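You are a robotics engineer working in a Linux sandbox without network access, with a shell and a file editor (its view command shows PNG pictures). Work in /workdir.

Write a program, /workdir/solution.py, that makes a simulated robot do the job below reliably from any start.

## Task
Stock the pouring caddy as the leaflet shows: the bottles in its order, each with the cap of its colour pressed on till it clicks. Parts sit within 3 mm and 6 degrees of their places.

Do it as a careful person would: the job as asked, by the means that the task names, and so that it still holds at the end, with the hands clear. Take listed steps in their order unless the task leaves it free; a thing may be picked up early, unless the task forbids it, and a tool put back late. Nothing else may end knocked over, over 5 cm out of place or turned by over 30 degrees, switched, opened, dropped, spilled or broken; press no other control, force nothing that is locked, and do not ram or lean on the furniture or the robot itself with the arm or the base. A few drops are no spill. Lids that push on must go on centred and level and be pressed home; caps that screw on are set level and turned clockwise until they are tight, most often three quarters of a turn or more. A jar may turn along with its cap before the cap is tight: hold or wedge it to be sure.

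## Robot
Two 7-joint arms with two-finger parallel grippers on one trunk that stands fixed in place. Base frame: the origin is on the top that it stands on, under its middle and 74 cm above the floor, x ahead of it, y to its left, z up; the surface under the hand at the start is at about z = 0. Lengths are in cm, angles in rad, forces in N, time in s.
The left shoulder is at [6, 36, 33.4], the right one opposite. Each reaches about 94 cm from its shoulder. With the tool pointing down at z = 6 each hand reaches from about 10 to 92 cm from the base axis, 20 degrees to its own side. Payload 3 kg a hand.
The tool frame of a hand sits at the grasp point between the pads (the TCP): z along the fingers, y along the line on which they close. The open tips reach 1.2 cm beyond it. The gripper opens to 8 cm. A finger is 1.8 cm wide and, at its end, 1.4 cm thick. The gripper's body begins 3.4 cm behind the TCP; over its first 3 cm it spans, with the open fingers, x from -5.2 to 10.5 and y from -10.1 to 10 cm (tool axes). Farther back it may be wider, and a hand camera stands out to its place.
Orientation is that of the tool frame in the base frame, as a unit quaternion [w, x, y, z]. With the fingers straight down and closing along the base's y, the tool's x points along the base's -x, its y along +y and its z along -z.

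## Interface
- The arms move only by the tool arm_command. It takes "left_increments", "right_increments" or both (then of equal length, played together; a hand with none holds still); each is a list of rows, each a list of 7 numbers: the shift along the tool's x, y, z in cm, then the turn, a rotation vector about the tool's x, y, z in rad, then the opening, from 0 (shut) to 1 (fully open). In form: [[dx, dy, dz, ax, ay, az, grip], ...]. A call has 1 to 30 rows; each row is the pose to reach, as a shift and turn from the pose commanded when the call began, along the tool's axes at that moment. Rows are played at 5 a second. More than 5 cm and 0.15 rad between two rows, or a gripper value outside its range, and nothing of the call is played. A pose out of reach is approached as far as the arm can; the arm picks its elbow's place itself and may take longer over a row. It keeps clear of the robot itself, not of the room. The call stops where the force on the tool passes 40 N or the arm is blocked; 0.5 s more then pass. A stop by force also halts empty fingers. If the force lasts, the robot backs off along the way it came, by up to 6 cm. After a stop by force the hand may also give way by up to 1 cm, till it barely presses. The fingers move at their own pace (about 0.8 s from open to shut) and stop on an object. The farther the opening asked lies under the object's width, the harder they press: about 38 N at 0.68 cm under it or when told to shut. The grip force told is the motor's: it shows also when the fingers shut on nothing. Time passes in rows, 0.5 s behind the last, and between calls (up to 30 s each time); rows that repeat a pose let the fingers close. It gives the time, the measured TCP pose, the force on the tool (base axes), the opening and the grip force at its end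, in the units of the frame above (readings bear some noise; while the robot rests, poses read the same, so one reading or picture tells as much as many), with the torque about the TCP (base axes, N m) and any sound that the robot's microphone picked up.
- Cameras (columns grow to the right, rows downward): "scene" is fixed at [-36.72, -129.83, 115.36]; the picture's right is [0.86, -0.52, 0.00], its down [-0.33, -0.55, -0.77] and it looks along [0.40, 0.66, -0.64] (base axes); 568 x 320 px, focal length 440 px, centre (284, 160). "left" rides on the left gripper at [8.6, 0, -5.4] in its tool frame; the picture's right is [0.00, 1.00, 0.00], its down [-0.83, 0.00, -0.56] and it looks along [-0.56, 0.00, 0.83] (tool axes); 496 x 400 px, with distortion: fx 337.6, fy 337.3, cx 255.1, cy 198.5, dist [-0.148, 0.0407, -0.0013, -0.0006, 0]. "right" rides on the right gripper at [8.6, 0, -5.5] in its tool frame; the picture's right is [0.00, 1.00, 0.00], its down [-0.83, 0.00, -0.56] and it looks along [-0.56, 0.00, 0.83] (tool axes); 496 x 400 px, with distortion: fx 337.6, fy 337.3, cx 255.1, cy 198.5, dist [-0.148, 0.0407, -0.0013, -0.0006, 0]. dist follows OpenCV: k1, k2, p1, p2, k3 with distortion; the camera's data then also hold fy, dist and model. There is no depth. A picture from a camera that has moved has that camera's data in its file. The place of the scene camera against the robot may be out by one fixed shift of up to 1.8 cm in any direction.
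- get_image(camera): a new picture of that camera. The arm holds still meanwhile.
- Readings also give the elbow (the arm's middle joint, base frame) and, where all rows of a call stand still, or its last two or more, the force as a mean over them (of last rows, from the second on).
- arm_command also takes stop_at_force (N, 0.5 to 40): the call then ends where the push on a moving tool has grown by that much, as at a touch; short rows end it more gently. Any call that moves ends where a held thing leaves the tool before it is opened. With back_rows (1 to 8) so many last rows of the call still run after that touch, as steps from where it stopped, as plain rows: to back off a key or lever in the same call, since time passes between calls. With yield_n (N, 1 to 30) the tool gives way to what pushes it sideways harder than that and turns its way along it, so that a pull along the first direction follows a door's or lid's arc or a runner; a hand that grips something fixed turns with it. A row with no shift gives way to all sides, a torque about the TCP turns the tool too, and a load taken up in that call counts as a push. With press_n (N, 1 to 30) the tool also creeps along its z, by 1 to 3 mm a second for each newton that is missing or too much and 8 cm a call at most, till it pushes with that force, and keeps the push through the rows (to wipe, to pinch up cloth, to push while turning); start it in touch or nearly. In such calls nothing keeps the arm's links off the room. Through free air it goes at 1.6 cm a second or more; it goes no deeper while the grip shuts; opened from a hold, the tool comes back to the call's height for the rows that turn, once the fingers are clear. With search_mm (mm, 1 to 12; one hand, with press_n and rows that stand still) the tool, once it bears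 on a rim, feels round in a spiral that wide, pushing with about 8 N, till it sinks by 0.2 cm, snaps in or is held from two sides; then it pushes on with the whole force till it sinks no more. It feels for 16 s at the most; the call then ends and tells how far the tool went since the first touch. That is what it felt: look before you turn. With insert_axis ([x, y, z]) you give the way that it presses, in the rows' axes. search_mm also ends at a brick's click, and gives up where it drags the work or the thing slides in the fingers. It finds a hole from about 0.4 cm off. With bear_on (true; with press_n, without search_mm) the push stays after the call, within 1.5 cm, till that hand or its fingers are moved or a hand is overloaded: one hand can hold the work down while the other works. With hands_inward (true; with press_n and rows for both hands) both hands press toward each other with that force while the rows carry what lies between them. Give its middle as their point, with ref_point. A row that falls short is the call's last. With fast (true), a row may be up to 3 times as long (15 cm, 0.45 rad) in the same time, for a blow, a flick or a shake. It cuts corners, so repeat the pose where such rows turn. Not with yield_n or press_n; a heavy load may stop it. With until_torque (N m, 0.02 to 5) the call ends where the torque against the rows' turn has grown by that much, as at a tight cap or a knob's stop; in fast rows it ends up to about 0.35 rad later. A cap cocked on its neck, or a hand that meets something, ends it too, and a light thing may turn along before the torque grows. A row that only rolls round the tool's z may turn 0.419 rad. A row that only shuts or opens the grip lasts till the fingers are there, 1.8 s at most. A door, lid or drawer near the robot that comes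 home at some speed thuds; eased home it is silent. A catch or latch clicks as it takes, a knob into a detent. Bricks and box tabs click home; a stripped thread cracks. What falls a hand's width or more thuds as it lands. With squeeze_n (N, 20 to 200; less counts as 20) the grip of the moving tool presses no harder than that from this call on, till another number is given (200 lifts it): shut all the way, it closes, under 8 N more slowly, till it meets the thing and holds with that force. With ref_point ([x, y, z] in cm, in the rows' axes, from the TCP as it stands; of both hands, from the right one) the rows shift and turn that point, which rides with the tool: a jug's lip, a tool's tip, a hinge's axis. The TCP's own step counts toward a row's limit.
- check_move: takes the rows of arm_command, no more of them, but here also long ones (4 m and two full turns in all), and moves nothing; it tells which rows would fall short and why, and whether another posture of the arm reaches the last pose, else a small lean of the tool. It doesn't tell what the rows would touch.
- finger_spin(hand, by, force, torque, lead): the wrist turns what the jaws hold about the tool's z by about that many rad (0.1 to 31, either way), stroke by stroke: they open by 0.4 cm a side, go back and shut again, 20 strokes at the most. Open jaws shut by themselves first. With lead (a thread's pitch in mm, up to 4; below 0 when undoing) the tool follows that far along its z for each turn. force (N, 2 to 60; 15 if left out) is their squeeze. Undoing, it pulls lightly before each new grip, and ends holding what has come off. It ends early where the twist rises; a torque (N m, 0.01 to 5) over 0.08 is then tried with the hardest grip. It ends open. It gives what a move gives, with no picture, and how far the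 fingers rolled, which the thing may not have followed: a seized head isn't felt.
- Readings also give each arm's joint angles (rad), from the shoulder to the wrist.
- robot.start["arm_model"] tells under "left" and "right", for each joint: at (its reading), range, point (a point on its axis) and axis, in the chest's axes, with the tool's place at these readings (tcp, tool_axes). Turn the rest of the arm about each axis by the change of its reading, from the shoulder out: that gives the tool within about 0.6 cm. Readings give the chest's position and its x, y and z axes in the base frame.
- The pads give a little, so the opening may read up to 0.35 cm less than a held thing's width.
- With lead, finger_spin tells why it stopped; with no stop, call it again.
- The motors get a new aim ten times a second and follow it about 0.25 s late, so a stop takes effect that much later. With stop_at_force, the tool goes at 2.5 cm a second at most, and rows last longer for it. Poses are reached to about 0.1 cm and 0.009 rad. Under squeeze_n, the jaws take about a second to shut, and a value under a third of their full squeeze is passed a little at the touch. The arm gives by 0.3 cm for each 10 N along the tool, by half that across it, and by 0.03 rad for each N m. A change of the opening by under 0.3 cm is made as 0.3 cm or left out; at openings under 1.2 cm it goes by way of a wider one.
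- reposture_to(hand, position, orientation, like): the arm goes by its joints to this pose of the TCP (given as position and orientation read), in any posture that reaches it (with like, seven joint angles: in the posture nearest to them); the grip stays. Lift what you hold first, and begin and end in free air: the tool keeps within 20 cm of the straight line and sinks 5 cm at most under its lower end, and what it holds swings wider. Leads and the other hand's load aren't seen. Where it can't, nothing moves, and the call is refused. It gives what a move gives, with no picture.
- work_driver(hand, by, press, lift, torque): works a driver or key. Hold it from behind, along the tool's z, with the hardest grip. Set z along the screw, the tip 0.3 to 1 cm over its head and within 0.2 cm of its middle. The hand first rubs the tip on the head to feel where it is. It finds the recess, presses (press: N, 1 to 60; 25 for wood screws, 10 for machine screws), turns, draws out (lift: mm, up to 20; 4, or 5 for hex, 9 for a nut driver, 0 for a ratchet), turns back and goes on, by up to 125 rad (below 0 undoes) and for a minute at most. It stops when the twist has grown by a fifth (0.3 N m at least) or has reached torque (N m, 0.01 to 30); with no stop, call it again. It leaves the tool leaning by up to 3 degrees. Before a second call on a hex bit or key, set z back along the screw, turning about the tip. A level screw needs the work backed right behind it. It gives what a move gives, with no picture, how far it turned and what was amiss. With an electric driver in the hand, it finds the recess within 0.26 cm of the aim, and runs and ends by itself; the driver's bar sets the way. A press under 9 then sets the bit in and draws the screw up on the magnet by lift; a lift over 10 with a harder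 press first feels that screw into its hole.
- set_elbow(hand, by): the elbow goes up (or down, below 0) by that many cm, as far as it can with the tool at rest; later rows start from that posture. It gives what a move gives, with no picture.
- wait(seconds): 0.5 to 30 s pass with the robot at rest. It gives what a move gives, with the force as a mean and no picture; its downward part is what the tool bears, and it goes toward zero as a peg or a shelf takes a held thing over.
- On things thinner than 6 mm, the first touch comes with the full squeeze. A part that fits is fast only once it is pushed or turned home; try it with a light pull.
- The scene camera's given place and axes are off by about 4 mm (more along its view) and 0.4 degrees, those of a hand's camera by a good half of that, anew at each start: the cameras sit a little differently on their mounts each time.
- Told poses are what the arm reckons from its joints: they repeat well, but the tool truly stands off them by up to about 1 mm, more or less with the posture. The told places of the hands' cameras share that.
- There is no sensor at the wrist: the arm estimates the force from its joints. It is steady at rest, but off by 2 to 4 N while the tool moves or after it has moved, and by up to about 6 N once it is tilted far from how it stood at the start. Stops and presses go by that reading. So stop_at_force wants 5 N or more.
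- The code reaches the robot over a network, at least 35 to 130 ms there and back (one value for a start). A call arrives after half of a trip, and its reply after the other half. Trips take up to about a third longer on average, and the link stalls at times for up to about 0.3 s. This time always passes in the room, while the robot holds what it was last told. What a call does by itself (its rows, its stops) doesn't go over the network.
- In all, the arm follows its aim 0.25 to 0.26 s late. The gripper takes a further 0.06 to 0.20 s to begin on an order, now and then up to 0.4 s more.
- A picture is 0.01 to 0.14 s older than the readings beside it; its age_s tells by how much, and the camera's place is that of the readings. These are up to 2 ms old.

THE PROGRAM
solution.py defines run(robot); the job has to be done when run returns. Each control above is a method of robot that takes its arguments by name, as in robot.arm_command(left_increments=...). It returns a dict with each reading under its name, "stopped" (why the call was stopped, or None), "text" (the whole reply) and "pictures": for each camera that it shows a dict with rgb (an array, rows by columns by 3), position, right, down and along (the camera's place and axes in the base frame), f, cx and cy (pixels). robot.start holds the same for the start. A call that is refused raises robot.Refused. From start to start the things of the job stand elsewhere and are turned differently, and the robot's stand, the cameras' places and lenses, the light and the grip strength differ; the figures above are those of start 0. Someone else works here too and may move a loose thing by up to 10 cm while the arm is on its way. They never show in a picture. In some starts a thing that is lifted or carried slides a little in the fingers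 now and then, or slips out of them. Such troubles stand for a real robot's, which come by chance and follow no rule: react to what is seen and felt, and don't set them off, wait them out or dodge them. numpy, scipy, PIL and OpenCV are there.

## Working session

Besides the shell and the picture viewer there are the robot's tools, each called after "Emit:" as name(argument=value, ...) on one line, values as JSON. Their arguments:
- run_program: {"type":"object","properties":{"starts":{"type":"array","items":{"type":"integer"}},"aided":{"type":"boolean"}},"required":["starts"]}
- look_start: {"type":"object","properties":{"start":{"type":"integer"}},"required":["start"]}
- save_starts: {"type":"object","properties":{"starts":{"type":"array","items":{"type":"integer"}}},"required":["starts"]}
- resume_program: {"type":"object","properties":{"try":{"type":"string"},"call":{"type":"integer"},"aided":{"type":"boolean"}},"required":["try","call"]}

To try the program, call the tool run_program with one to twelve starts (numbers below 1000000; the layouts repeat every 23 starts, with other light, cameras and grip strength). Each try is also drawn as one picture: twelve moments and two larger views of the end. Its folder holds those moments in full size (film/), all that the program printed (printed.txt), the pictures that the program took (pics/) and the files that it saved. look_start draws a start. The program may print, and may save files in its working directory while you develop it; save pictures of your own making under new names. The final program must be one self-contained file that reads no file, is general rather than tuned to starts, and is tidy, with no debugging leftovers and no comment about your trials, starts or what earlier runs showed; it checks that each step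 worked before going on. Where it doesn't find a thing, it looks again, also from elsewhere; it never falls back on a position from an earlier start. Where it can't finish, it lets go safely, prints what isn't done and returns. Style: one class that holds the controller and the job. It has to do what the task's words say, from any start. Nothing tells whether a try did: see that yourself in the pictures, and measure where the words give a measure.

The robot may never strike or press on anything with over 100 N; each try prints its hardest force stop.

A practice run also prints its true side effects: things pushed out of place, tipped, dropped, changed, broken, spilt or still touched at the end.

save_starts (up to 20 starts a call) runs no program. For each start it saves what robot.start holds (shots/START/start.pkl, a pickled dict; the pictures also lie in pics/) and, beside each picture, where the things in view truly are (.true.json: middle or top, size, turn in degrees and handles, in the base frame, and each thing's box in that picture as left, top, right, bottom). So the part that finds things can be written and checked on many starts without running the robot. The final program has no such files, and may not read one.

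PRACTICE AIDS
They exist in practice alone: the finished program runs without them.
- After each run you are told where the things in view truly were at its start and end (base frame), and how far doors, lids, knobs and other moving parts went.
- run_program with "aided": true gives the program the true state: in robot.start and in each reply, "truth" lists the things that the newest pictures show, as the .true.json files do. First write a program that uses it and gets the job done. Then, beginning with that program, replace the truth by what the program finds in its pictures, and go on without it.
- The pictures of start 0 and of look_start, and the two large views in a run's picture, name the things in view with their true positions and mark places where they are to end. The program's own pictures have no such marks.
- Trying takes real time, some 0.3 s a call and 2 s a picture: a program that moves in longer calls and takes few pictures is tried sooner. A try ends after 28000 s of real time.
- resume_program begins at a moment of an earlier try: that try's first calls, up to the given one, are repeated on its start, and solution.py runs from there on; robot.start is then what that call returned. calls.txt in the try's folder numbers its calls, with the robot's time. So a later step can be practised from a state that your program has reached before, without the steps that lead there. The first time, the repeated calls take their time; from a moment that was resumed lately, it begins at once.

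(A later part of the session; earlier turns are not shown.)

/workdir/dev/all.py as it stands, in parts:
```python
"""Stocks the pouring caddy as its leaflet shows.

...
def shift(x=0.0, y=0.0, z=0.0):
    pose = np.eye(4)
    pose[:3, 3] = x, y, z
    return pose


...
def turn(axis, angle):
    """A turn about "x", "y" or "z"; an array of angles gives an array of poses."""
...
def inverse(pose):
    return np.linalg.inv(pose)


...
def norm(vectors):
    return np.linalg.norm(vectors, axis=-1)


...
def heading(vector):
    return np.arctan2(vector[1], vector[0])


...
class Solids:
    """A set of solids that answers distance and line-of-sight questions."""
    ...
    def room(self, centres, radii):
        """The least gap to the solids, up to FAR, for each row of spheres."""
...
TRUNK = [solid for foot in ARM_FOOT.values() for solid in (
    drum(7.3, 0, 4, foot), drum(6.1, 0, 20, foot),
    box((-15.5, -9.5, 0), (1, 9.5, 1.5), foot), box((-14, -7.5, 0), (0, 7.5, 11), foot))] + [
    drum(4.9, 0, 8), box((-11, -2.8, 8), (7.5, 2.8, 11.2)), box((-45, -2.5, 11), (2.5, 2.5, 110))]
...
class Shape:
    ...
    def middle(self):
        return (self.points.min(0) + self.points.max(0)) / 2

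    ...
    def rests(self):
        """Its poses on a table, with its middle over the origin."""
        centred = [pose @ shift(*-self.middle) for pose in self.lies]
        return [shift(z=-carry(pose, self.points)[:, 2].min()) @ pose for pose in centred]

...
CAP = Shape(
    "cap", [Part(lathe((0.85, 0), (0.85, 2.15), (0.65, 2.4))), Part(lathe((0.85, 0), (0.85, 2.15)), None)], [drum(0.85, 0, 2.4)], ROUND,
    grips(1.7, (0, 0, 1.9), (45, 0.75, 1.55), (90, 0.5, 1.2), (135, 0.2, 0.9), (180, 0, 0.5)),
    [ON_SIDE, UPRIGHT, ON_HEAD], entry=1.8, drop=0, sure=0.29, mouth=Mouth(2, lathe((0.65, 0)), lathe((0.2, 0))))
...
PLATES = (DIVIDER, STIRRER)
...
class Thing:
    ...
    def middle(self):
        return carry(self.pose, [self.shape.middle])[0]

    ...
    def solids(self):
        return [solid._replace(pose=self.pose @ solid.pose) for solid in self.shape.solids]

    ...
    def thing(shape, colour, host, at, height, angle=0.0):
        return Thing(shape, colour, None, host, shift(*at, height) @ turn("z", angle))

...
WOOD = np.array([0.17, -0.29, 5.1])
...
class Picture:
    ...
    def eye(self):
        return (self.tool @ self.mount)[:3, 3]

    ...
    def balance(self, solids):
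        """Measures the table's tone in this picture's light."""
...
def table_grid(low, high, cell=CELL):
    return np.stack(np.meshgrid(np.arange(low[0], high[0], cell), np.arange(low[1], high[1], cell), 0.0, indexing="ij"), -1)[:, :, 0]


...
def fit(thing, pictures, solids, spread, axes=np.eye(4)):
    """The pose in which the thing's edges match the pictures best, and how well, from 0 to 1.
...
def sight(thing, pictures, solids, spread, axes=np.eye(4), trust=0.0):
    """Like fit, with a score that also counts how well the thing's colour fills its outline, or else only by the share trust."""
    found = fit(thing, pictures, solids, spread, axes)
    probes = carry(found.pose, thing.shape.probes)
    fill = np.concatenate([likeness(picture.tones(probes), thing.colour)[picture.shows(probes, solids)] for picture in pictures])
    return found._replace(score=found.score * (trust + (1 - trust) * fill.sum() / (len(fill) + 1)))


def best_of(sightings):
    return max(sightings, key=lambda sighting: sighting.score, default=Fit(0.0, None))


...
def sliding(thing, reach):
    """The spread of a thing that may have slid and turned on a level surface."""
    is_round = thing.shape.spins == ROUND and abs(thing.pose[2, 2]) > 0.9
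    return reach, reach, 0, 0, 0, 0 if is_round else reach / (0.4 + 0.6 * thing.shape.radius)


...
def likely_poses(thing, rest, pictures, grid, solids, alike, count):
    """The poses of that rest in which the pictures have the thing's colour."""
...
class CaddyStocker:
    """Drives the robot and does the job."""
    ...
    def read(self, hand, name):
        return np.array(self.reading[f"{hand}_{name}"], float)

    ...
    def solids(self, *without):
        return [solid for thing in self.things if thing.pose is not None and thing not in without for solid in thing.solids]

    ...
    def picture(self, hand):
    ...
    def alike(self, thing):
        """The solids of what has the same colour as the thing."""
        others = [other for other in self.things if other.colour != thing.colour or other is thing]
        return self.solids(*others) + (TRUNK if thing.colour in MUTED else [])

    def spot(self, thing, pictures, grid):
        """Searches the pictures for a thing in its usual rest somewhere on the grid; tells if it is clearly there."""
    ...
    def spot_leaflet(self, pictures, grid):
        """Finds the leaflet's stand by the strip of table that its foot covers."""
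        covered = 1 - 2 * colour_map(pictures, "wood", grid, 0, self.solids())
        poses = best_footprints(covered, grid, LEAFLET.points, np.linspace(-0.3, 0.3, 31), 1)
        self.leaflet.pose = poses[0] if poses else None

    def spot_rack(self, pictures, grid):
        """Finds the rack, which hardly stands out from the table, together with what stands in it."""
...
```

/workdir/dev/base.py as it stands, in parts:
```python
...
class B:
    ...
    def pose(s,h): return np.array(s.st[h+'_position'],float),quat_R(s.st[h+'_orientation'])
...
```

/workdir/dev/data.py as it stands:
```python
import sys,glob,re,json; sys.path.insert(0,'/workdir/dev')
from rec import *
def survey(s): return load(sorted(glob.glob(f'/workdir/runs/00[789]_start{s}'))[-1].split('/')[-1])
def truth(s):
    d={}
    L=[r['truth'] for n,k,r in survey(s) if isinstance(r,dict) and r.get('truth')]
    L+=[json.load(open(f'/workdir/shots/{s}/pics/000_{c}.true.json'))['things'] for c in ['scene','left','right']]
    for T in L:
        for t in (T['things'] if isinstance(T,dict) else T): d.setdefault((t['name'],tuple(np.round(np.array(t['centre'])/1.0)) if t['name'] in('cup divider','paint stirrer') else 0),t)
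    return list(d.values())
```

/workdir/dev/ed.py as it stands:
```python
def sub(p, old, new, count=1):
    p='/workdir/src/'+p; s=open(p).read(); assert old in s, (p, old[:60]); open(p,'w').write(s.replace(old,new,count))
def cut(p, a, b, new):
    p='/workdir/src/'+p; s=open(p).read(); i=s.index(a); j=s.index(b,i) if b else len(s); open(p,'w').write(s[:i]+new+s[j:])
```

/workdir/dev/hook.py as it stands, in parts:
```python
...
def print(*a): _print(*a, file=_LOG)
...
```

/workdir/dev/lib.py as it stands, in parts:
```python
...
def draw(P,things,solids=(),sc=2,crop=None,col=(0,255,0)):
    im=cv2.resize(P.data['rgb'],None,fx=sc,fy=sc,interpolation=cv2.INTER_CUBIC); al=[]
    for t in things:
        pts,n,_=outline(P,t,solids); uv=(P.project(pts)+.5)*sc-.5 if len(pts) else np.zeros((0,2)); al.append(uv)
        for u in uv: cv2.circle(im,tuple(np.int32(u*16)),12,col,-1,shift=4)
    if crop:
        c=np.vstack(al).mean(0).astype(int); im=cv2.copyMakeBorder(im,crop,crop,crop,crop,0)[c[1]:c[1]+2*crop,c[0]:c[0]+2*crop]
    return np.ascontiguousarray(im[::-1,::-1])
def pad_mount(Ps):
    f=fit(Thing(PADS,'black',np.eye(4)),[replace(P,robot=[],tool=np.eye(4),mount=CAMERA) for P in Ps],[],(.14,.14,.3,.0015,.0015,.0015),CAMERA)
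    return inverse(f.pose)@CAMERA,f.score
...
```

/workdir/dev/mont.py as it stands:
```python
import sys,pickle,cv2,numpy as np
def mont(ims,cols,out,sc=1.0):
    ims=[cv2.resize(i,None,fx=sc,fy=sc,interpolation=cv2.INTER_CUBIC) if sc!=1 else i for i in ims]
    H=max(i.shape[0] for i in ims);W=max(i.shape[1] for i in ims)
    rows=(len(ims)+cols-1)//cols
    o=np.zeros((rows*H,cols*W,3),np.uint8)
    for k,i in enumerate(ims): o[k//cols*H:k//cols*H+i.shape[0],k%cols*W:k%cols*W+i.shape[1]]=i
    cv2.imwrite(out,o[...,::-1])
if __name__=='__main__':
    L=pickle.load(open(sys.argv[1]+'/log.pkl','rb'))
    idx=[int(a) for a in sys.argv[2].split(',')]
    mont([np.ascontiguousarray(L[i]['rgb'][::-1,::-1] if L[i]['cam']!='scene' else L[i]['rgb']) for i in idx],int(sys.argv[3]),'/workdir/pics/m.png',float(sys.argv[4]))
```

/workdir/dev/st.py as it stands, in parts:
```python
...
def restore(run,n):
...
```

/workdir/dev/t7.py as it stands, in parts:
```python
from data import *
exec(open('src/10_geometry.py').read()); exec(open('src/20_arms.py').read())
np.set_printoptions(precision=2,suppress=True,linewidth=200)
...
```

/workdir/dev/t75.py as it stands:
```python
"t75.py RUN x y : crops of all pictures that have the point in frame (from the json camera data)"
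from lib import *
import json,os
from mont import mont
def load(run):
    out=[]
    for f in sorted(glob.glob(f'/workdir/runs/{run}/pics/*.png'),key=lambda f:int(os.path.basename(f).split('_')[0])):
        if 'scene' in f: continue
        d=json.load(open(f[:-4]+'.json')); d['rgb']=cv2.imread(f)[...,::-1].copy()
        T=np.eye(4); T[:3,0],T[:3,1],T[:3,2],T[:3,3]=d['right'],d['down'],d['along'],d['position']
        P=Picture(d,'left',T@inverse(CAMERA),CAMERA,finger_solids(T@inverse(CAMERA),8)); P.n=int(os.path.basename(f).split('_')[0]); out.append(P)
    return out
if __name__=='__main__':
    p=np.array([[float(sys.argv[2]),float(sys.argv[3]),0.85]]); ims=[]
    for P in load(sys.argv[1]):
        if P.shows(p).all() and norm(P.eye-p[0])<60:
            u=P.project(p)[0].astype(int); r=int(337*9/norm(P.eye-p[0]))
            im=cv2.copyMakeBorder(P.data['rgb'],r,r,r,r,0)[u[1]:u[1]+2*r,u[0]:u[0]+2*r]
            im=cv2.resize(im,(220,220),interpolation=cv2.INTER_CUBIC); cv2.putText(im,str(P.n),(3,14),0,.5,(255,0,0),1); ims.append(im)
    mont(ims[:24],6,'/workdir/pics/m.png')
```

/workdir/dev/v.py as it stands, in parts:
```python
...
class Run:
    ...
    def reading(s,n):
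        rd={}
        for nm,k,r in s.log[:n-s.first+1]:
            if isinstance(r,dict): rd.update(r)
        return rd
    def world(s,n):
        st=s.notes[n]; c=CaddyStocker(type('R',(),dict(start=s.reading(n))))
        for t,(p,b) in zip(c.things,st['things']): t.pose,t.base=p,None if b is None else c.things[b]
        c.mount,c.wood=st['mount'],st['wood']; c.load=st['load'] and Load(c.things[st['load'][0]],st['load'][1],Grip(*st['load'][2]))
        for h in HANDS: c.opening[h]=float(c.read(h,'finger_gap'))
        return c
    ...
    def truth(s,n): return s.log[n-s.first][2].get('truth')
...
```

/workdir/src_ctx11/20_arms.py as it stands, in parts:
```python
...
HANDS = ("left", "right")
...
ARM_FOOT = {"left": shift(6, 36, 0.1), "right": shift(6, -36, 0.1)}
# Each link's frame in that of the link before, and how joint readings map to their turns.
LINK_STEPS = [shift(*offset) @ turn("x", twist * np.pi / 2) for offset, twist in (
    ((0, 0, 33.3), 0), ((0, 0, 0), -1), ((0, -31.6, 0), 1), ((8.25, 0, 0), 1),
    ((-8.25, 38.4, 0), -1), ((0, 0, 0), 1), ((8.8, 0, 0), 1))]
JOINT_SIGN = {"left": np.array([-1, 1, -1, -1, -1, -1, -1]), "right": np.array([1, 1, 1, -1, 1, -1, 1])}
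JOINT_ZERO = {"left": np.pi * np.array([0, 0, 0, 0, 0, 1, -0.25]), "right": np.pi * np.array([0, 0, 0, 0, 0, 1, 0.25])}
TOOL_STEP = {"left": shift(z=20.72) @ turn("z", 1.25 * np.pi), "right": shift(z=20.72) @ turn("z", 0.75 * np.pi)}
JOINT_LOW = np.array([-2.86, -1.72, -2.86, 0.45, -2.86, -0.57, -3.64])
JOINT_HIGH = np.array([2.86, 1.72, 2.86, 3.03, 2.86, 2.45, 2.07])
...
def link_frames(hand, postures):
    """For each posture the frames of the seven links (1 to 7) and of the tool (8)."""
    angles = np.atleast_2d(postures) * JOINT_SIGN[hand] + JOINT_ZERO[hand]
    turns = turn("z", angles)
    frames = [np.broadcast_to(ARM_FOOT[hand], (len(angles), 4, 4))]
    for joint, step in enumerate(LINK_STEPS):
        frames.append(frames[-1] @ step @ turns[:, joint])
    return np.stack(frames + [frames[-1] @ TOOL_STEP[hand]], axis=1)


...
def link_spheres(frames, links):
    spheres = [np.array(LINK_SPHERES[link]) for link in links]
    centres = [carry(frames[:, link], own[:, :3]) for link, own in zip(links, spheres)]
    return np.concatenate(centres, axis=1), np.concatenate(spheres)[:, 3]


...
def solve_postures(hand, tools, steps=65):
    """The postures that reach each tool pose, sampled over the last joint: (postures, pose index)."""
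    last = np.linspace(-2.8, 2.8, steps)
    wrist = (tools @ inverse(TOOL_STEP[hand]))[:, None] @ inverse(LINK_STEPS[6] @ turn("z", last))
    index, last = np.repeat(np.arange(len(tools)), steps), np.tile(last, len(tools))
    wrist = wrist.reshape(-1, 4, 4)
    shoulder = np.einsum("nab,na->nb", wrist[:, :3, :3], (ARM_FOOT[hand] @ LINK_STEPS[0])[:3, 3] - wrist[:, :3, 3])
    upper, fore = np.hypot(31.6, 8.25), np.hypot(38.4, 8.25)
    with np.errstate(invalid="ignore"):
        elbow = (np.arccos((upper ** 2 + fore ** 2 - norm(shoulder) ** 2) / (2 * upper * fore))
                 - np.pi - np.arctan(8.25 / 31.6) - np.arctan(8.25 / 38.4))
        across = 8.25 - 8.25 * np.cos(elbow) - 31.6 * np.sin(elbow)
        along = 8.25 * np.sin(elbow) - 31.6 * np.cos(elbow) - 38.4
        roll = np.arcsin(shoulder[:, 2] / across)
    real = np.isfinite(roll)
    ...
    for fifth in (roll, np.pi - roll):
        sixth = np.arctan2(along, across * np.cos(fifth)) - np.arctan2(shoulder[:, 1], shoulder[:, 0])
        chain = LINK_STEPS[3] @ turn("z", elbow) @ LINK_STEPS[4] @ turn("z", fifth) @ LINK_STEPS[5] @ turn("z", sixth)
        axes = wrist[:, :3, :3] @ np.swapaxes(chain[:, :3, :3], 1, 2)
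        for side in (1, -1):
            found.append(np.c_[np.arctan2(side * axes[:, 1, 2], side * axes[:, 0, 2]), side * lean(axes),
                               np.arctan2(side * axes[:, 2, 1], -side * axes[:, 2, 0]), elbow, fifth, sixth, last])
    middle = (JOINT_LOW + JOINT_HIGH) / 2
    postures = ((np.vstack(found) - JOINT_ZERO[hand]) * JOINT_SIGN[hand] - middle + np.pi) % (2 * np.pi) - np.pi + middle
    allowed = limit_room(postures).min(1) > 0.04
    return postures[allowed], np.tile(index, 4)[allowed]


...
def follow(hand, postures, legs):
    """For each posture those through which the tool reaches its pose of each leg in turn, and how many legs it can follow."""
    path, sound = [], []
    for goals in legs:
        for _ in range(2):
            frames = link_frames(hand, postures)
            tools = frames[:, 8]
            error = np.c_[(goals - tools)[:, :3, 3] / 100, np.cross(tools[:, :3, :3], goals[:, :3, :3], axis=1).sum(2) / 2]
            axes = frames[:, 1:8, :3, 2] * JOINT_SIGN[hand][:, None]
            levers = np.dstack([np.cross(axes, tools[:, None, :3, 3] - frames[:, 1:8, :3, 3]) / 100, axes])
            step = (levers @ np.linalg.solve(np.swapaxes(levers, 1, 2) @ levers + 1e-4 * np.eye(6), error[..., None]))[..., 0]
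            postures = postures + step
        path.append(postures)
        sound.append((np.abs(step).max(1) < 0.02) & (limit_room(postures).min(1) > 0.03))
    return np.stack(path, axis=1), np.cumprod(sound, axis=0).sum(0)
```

View /workdir/pics/m.png

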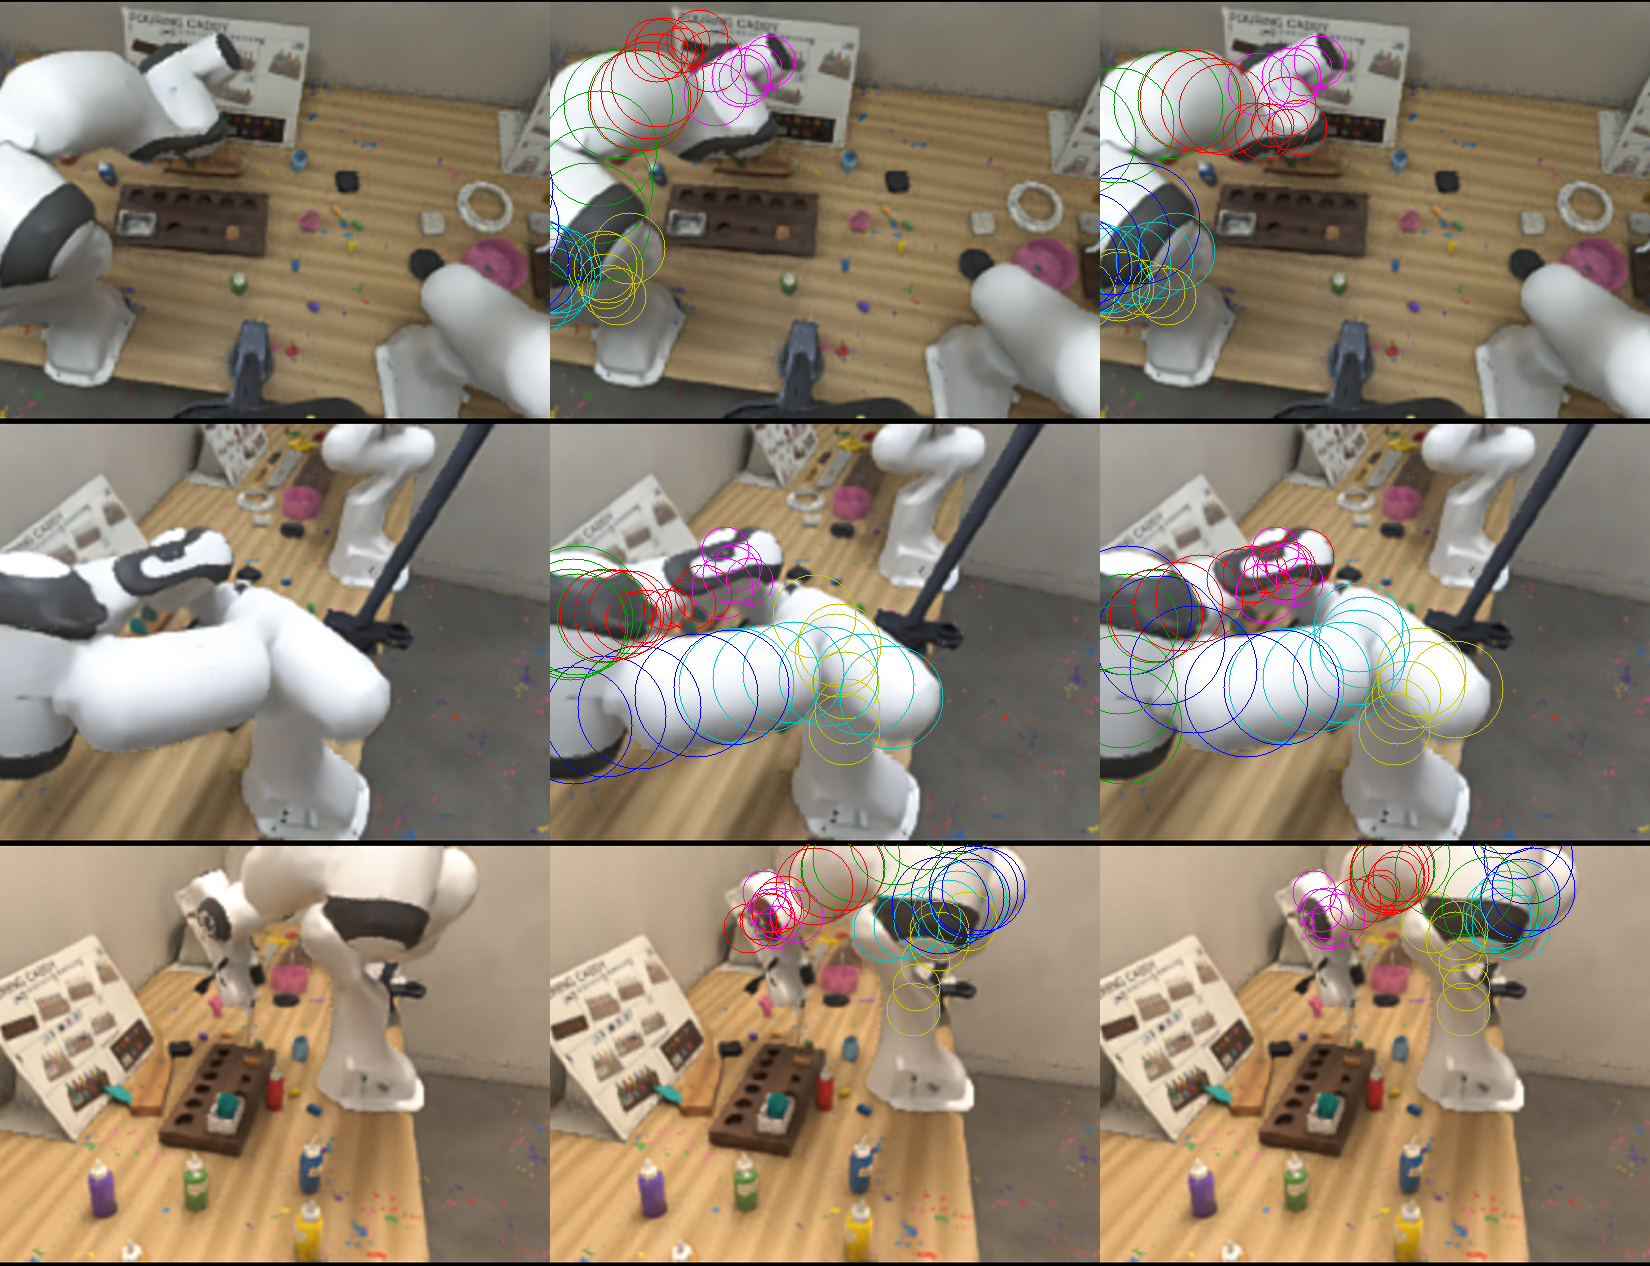

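```bash
cd /workdir/dev; export OMP_NUM_THREADS=1 OPENBLAS_NUM_THREADS=1; cat > /tmp/old.py <<'E'
from lib import *
rng=np.random.default_rng(0); Q=rng.uniform(JOINT_LOW,JOINT_HIGH,(50,7)); o={}
for h in HANDS:
    F=link_frames(h,Q); o[h]=(F,solve_postures(h,F[:5,8],9),follow(h,Q,[shift(z=1)@F[:,8]]*2))
if sys.argv[1]=='w': pickle.dump(o,open('/tmp/kin.pkl','wb'))
else:
    p=pickle.load(open('/tmp/kin.pkl','rb'))
    for h in HANDS:
        a,b=o[h],p[h]; s=lambda x:x[np.lexsort(x.round(4).T)]
        print(np.abs(a[0][:,8]-b[0][:,8]).max(),np.abs(a[0][...,:3,3]-b[0][...,:3,3]).max(),a[1][0].shape,b[1][0].shape,np.abs(s(a[1][0])-s(b[1][0])).max(),np.abs(a[2][0]-b[2][0]).max())
E
PYTHONPATH=. python3 /tmp/old.py w; cat > /tmp/e.py <<'E'
from ed import *
cut('20_arms.py',"# Each link's frame in that","LINK_STEPS",'''# The left arm is the mirror image of the right one, which the following figures describe.
MIRROR = {"left": np.diag([1.0, -1, 1, 1]), "right": np.eye(4)}
# Each link's frame in that of the link before, and how joint readings map to their turns.
''')
cut('20_arms.py','JOINT_SIGN = {','JOINT_LOW','''JOINT_SIGN = np.array([1, 1, 1, -1, 1, -1, 1])
JOINT_ZERO = np.pi * np.array([0, 0, 0, 0, 0, 1, 0.25])
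TOOL_STEP = shift(z=20.72) @ turn("z", 0.75 * np.pi)
''')
sub('20_arms.py','''    angles = np.atleast_2d(postures) * JOINT_SIGN[hand] + JOINT_ZERO[hand]
    turns = turn("z", angles)
    frames = [np.broadcast_to(ARM_FOOT[hand], (len(angles), 4, 4))]''','''    turns = turn("z", np.atleast_2d(postures) * JOINT_SIGN + JOINT_ZERO)
    frames = [np.broadcast_to(ARM_FOOT[hand] @ MIRROR[hand], (len(turns), 4, 4))]''')
sub('20_arms.py','frames[-1] @ TOOL_STEP[hand]]','frames[-1] @ TOOL_STEP @ MIRROR[hand]]')
sub('20_arms.py','(tools @ inverse(TOOL_STEP[hand]))[:, None]','(MIRROR[hand] @ tools @ MIRROR[hand] @ inverse(TOOL_STEP))[:, None]')
sub('20_arms.py','(ARM_FOOT[hand] @ LINK_STEPS[0])','(ARM_FOOT["right"] @ LINK_STEPS[0])')
sub('20_arms.py','- JOINT_ZERO[hand]) * JOINT_SIGN[hand]','- JOINT_ZERO) * JOINT_SIGN')
sub('20_arms.py','* JOINT_SIGN[hand][:, None]','* JOINT_SIGN[:, None] * np.linalg.det(MIRROR[hand])')
E
PYTHONPATH=. python3 /tmp/e.py; PYTHONPATH=. python3 /tmp/old.py r; grep -n "JOINT_SIGN\|TOOL_STEP\|JOINT_ZERO" ../src/*.py | cut -c1-120
cat > t79.py <<'E'
from v import *
D=pickle.load(open('/workdir/pics/repost.pkl','rb'))
S=[x for x in D if x['b'][3]>2.6]
ref=np.array([x['ref'] is not None for x in S])
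B=np.array([x['b'] if x['ref'] else x['e'] for x in S]); F=link_frames('right',B)
res=[]
for la in (1,2,3):
  ca,ra=link_spheres(F,(la,))
  for lb in (5,6):
    cb,rb=link_spheres(F,(lb,))
    for i in range(len(ra)):
      for j in range(len(rb)):
        g=norm(ca[:,i]-cb[:,j])-ra[i]-rb[j]; t=np.sort(g[~ref])[1]; res.append((int((g[ref]<t).sum()),la,i,lb,j,float(round(t,2)),float(np.median(g[ref]).round(1))))
print(ref.sum(),sorted(res)[::-1][:10])
E
python3 t79.py
```

```text
../src/20_arms.py:12:JOINT_SIGN = np.array([1, 1, 1, -1, 1, -1, 1])
../src/20_arms.py:13:JOINT_ZERO = np.pi * np.array([0, 0, 0, 0, 0, 1, 0.25])
../src/20_arms.py:14:TOOL_STEP = shift(z=20.72) @ turn("z", 0.75 * np.pi)
../src/20_arms.py:59:    turns = turn("z", np.atleast_2d(postures) * JOINT_SIGN + JOINT_ZERO)
../src/20_arms.py:63:    return np.stack(frames + [frames[-1] @ TOOL_STEP @ MIRROR[hand]], axis=1)
../src/20_arms.py:125:    wrist = (MIRROR[hand] @ tools @ MIRROR[hand] @ inverse(TOOL_STEP))[:, None] @ inverse(LINK_STE
../src/20_arms.py:148:    postures = ((np.vstack(found) - JOINT_ZERO) * JOINT_SIGN - middle + np.pi) % (2 * np.pi) - np.
../src/20_arms.py:167:            axes = frames[:, 1:8, :3, 2] * JOINT_SIGN[:, None] * np.linalg.det(MIRROR[hand])
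41 [(27, 3, 1, 5, 3, 10.79, 10.7), (26, 1, 2, 5, 6, 11.8, 10.1), (26, 1, 2, 5, 5, 13.12, 11.7), (26, 1, 2, 5, 4, 12.4, 11.7), (25, 3, 1, 5, 4, 13.06, 13.0), (25, 1, 2, 5, 8, 10.52, 8.9), (25, 1, 2, 5, 7, 12.54, 12.3), (23, 1, 2, 5, 3, 13.35, 13.3), (23, 1, 1, 5, 8, 10.63, 9.4), (23, 1, 1, 5, 6, 13.11, 11.6)]Traceback (most recent call last):
  File "/tmp/old.py", line 1, in <module>
    from lib import *
  File "/workdir/dev/lib.py", line 2, in <module>
    from data import *
  File "/workdir/dev/data.py", line 2, in <module>
    from rec import *
  File "/workdir/dev/rec.py", line 1, in <module>
    import pickle,sys,numpy as np,cv2
ModuleNotFoundError: No module named 'cv2'
Traceback (most recent call last):
  File "/tmp/old.py", line 1, in <module>
    from lib import *
  File "/workdir/dev/lib.py", line 2, in <module>
    from data import *
  File "/workdir/dev/data.py", line 2, in <module>
    from rec import *
  File "/workdir/dev/rec.py", line 1, in <module>
    import pickle,sys,numpy as np,cv2
ModuleNotFoundError: No module named 'cv2'
```

```bash
cd /workdir/dev; export OMP_NUM_THREADS=1 OPENBLAS_NUM_THREADS=1; cat > /tmp/old.py <<'E'
import glob,numpy as np
o=[]
for d in ('src_ctx11','src'):
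    g={}; exec(''.join(open(f).read() for f in sorted(glob.glob(f'/workdir/{d}/[12]*.py'))),g); rng=np.random.default_rng(0); Q=rng.uniform(g['JOINT_LOW'],g['JOINT_HIGH'],(50,7)); r={}
    for h in g['HANDS']:
        F=g['link_frames'](h,Q); r[h]=(F,g['solve_postures'](h,F[:5,8],9),g['follow'](h,Q,[g['shift'](z=1)@F[:,8]]*2))
    o.append(r)
for h in g['HANDS']:
    a,b=o[0][h],o[1][h]
    print(np.abs(a[0][:,8]-b[0][:,8]).max(),np.abs(a[0][...,:3,3]-b[0][...,:3,3]).max(),a[1][0].shape,b[1][0].shape,np.abs(a[1][0][:,None]-b[1][0]).max(2).min(1).max(),np.abs(a[2][0]-b[2][0]).max())
E
python3 /tmp/old.py
cat > t79.py <<'E'
from v import *
D=pickle.load(open('/workdir/pics/repost.pkl','rb'))
S=[x for x in D if x['b'][3]>2.74 and -2.4<x['b'][4]<-1]
for x in sorted(S,key=lambda x:x['b'][4]): print(x['h'][0],'R' if x['ref'] else '.',x['b'][3].round(2),x['b'][4].round(1),'' if x['ref'] else x['e'][3].round(2),end=' | ')
E
python3 t79.py
```

```text
2.1316282072803006e-14 2.1316282072803006e-14 (20, 7) (20, 7) 1.4210854715202004e-14 2.398081733190338e-13
0.0 0.0 (20, 7) (20, 7) 0.0 0.0
l . 2.88 -2.4 2.88 | l . 2.92 -2.3 2.92 | l . 2.74 -2.3 2.75 | l . 2.77 -2.3 2.76 | l . 2.88 -2.1 2.87 | l . 2.74 -2.0 2.75 | l R 2.92 -1.9  | l R 2.76 -1.9  | l R 2.91 -1.8  | l R 2.91 -1.8  | l . 2.78 -1.8 2.78 | l R 2.9 -1.8  | l R 2.9 -1.8  | r . 2.92 -1.7 2.92 | l R 2.9 -1.7  | l R 2.94 -1.7  | l R 2.9 -1.7  | l R 2.96 -1.7  | l . 2.8 -1.7 2.8 | l R 2.89 -1.7  | l R 2.95 -1.7  | l R 2.89 -1.7  | l R 2.95 -1.6  | l R 2.91 -1.6  | l R 2.89 -1.6  | l R 2.93 -1.6  | l R 2.89 -1.6  | l R 2.89 -1.6  | l R 2.92 -1.5  | l . 2.78 -1.5 2.78 | l . 2.81 -1.5 2.82 | l . 2.79 -1.5 2.79 | l R 2.9 -1.5  | l R 2.89 -1.5  | l R 2.89 -1.5  | l . 2.8 -1.4 2.8 | r . 2.82 -1.4 2.82 | r . 2.82 -1.4 2.82 | l R 2.95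 -1.4  | l R 2.95 -1.4  | l . 2.8 -1.4 2.8 | l . 2.8 -1.4 2.8 | l . 2.77 -1.3 2.77 | l R 2.86 -1.3  | l . 2.74 -1.3 2.75 | l R 2.91 -1.3  | l R 2.91 -1.3  | l R 2.84 -1.3  | l . 2.79 -1.3 2.79 | l . 2.76 -1.3 2.76 | l . 2.76 -1.3 2.76 | l R 2.88 -1.3  | l R 2.85 -1.3  | l . 2.77 -1.2 2.77 | l . 2.86 -1.2 2.86 | l R 2.92 -1.2  | l . 2.79 -1.2 2.8 | l . 2.86 -1.2 2.86 | l . 2.85 -1.2 2.85 | l . 2.87 -1.2 2.88 | l . 2.87 -1.2 2.88 | l . 2.86 -1.1 2.86 | l . 2.82 -1.1 2.82 | l . 2.82 -1.1 2.82 | l . 2.83 -1.1 2.84 | l . 2.83 -1.1 2.84 | l . 2.83 -1.1 2.84 | l . 2.83 -1.1 2.84 | l . 2.83 -1.1 2.84 | l . 2.82 -1.1 2.83 | l . 2.85 -1.1 2.85 | l . 2.85 -1.1 2.85 | l . 2.87 -1.1 2.87 | l . 2.81 -1.1 2.81 | l . 2.8 -1.1 2.8 | l . 2.8 -1.1 2.8 | l . 2.79 -1.1 2.8 | l . 2.79 -1.1 2.79 | r . 2.86 -1.1 2.86 | l . 2.78 -1.0 2.78 | l . 2.76 -1.0 2.77 | l . 2.85 -1.0 2.85 | l . 2.88 -1.0 2.88 | l . 2.84 -1.0 2.85 | l . 2.74 -1.0 2.74 | l . 2.8 -1.0 2.8 | l . 2.79 -1.0 2.8 | l . 2.8 -1.0 2.8 | l . 2.88 -1.0 2.89 | r . 2.87 -1.0 2.87 | l . 2.92 -1.0 2.92 | r . 2.85 -1.0 2.85 | l . 2.84 -1.0 2.84 | 
```

```bash
cd /workdir/dev; export OMP_NUM_THREADS=1 OPENBLAS_NUM_THREADS=1; cat > t80.py <<'E'
from st import *
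for run,ns in (('022_start24',(198,205)),('014_start10',(362,393,533))):
  R=Run(run)
  for n in ns:
    c=R.world(max(k for k in R.notes if k<=n)); q=np.array(R.reading(n)['left_joint angles']); F=link_frames('left',q)
    ce,ra=link_spheres(F,range(2,7))
    for name,S in [(str(t),t.solids) for t in c.things if t.pose is not None]+[('trunk',TRUNK)]:
        g=Solids(S).room(ce[0][:,None],ra[:,None])
        if g.min()<2: print(run,n,name,g.min().round(1),ce[0][g.argmin()])
E
python3 t80.py
```

```text
022_start24 198 blue bottle -0.2 [ 36.52 -17.07  14.37]
022_start24 205 blue bottle -0.2 [ 35.65 -16.29  15.06]
014_start10 362 yellow bottle 1.0 [31.46 12.1  15.88]
014_start10 362 purple bottle 1.0 [31.46 12.1  15.88]
014_start10 362 yellow cap 0.2 [31.46 12.1  15.88]
014_start10 393 purple bottle 1.8 [30.92 10.99 16.98]
014_start10 393 yellow cap 1.8 [30.92 10.99 16.98]
014_start10 533 yellow bottle 1.1 [31.38 11.61 15.76]
014_start10 533 purple bottle 0.8 [31.38 11.61 15.76]
014_start10 533 yellow cap 0.4 [31.38 11.61 15.76]
```

```bash
cd /workdir/dev; export OMP_NUM_THREADS=1 OPENBLAS_NUM_THREADS=1; cat > t85.py <<'E'
from st import *
R=Run('022_start24'); ns=[n for n in R.shots if 695<n<=781]; print(ns)
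c=restore('022_start24',696); t=[t for n in ns for t in R.truth(n) or [] if t['name']=='pouring caddy'][0]; print(t['centre'],t['yaw'],c.caddy.pose, c.last_seen[c.caddy],[str(x) for x in c.done])
for k in (3,6,9):
    Ps=[R.picture(n) for n in ns[:k][-6:]]; thing=c.caddy; solids=c.solids(thing)
    poses=likely_poses(thing,thing.shape.rests[0],Ps,c.grid,solids,c.alike(thing),4)
    for reach in (.7,.3):
        S=[sight(replace(thing,pose=p),Ps,solids,sliding(replace(thing,pose=p),reach)) for p in poses]; poses=[s.pose for s in S]
    print(k,[(round(s.score,2),s.pose[:2,3],round(np.degrees(heading(s.pose[:3,0]))),round(fit(replace(thing,pose=s.pose),Ps,solids,sliding(replace(thing,pose=s.pose),.1)).score,2)) for s in S])
mont([draw(P,[replace(thing,pose=best_of(S).pose)],sc=1) for P in [R.picture(n) for n in ns[:6]]],3,'/workdir/pics/m.png')
E
python3 t85.py
```

```text
[700, 704, 707, 710, 714, 717, 720, 723, 727, 731, 740, 744, 749, 752, 755, 758, 761, 765, 768, 771, 774, 778, 781]
[27.6, 0.1, 2.1] -101.0 [[-0.01  1.    0.   30.9 ]
 [-1.   -0.01  0.   -0.42]
 [ 0.    0.    1.    0.  ]
 [ 0.    0.    0.    1.  ]] [30.91 -0.41  2.1 ] ['red cap', 'green cap', 'yellow cap', 'orange cap', 'teal divider', 'teal divider', 'purple cap', 'blue bottle', 'white split cup', 'blue cap', 'green bottle', 'purple bottle', 'orange bottle', 'red bottle', 'yellow bottle']
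3 [(np.float64(0.18), array([27.67,  0.15]), 79, np.float64(0.3)), (np.float64(0.34), array([27.66,  0.17]), -101, np.float64(0.57)), (np.float64(0.1), array([27.24, -2.06]), 79, np.float64(0.24)), (np.float64(0.08), array([26.98, -3.41]), -101, np.float64(0.24)), (np.float64(0.11), array([25.75, -9.59]), 79, np.float64(0.22)), (np.float64(0.1), array([25.97, -8.49]), -101, np.float64(0.22)), (np.float64(0.08), array([ 25.08, -13.01]), 79, np.float64(0.2)), (np.float64(0.05), array([ 24.94, -13.65]), -101, np.float64(0.22))]
6 [(np.float64(0.15), array([27.66,  0.13]), 79, np.float64(0.26)), (np.float64(0.25), array([27.65,  0.16]), -101, np.float64(0.48)), (np.float64(0.07), array([27.11, -2.7 ]), 79, np.float64(0.2)), (np.float64(0.07), array([26.97, -3.39]), -101, np.float64(0.21)), (np.float64(0.09), array([26.09, -7.84]), 79, np.float64(0.18)), (np.float64(0.08), array([26.14, -7.57]), -101, np.float64(0.19)), (np.float64(0.03), array([31.57,  6.47]), 39, np.float64(0.11)), (np.float64(0.03), array([31.35,  6.86]), -137, np.float64(0.11))]
9 [(np.float64(0.08), array([27.65,  0.1 ]), 79, np.float64(0.22)), (np.float64(0.12), array([27.65,  0.13]), -101, np.float64(0.36)), (np.float64(0.06), array([26.5 , -5.68]), 79, np.float64(0.18)), (np.float64(0.08), array([26.61, -5.15]), -101, np.float64(0.22)), (np.float64(0.04), array([25.71, -9.58]), 79, np.float64(0.15)), (np.float64(0.06), array([ 25.56, -10.42]), -101, np.float64(0.19)), (np.float64(0.05), array([29.57,  9.76]), 79, np.float64(0.18)), (np.float64(0.08), array([29.74, 10.73]), -101, np.float64(0.21))]
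```

View /workdir/pics/m.png

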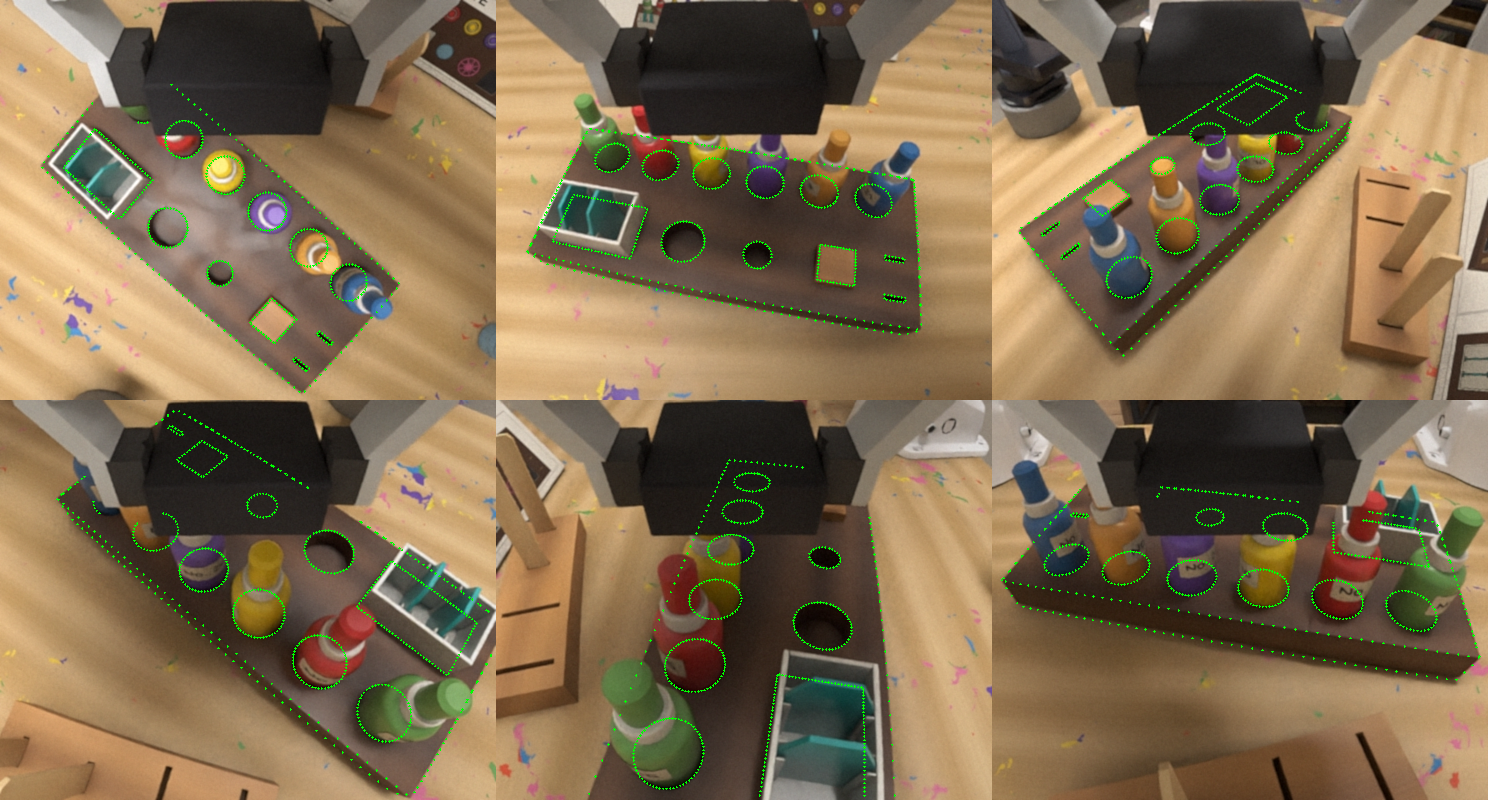

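```bash
cd /workdir/dev; export OMP_NUM_THREADS=1 OPENBLAS_NUM_THREADS=1; cat > t76.py <<'E'
from t75 import *
import lib
for run,last,true in (('022_start34',48,(45.8,-33.6)),('022_start38',None,(37.6,-42.7))):
    Ps=[P for P in load(run) if 0<P.n][:10 if last else 9]; w=WOOD.copy()
    for h in 'lr':
        own=[P for P in Ps if os.path.exists(f'/workdir/runs/{run}/pics/{P.n:03d}_{"left" if h=="l" else "right"}.png')]
        if own:
            M=pad_mount(own[:4])[0]
            for P in own: P.mount=M
    for P in Ps: P.wood=w; P.balance([]); w=P.wood
    c=CaddyStocker(type('R',(),dict(start={}))); c.spot(c.caddy,Ps,table_grid((0,-70),(60,80))); y=c.caddy.middle[1]
    c.grid=table_grid((-6,y-70),(80,y+70)); near=c.grid[20:-25,40:-30]; c.spot_leaflet(Ps,table_grid((36,y-40),(64,y+40))); c.spot_rack(Ps,near); keep=lib.best_of
    for thing in sorted(c.stock,key=lambda t:(t.shape is CAP,-t.shape.sure)):
        if thing.shape in PLATES: continue
        seen=[]
        def bo(s): s=list(s); seen[:]=s; return keep(s)
        lib.best_of=bo; c.spot(thing,Ps,near); lib.best_of=keep
        if thing.colour in('orange','yellow'): print(run,[P.n for P in Ps][-1],thing,[(float(round(s.score,2)),s.pose[:2,3].round(1).tolist()) for s in seen])
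E
python3 t76.py
```

```text
022_start34 48 yellow bottle [(0.23, [42.2, 33.5])]
022_start34 48 orange bottle [(0.18, [20.0, 25.9]), (0.0, [42.1, 33.5]), (0.04, [9.8, 44.6]), (0.04, [9.8, 44.6])]
022_start34 48 yellow cap [(0.39, [40.6, -38.7]), (0.13, [11.7, 44.7])]
022_start34 48 orange cap [(0.25, [46.6, -33.2]), (0.03, [7.2, 46.0]), (0.27, [40.7, 33.9])]
022_start38 43 yellow bottle [(0.4, [53.4, 18.7]), (0.02, [41.4, -25.3])]
022_start38 43 orange bottle [(0.42, [58.4, 12.4]), (0.0, [53.4, 18.7]), (0.01, [36.6, -39.1])]
022_start38 43 yellow cap [(0.52, [41.8, -27.4])]
022_start38 43 orange cap [(0.44, [37.3, -41.4]), (0.5, [52.6, 20.1])]
```

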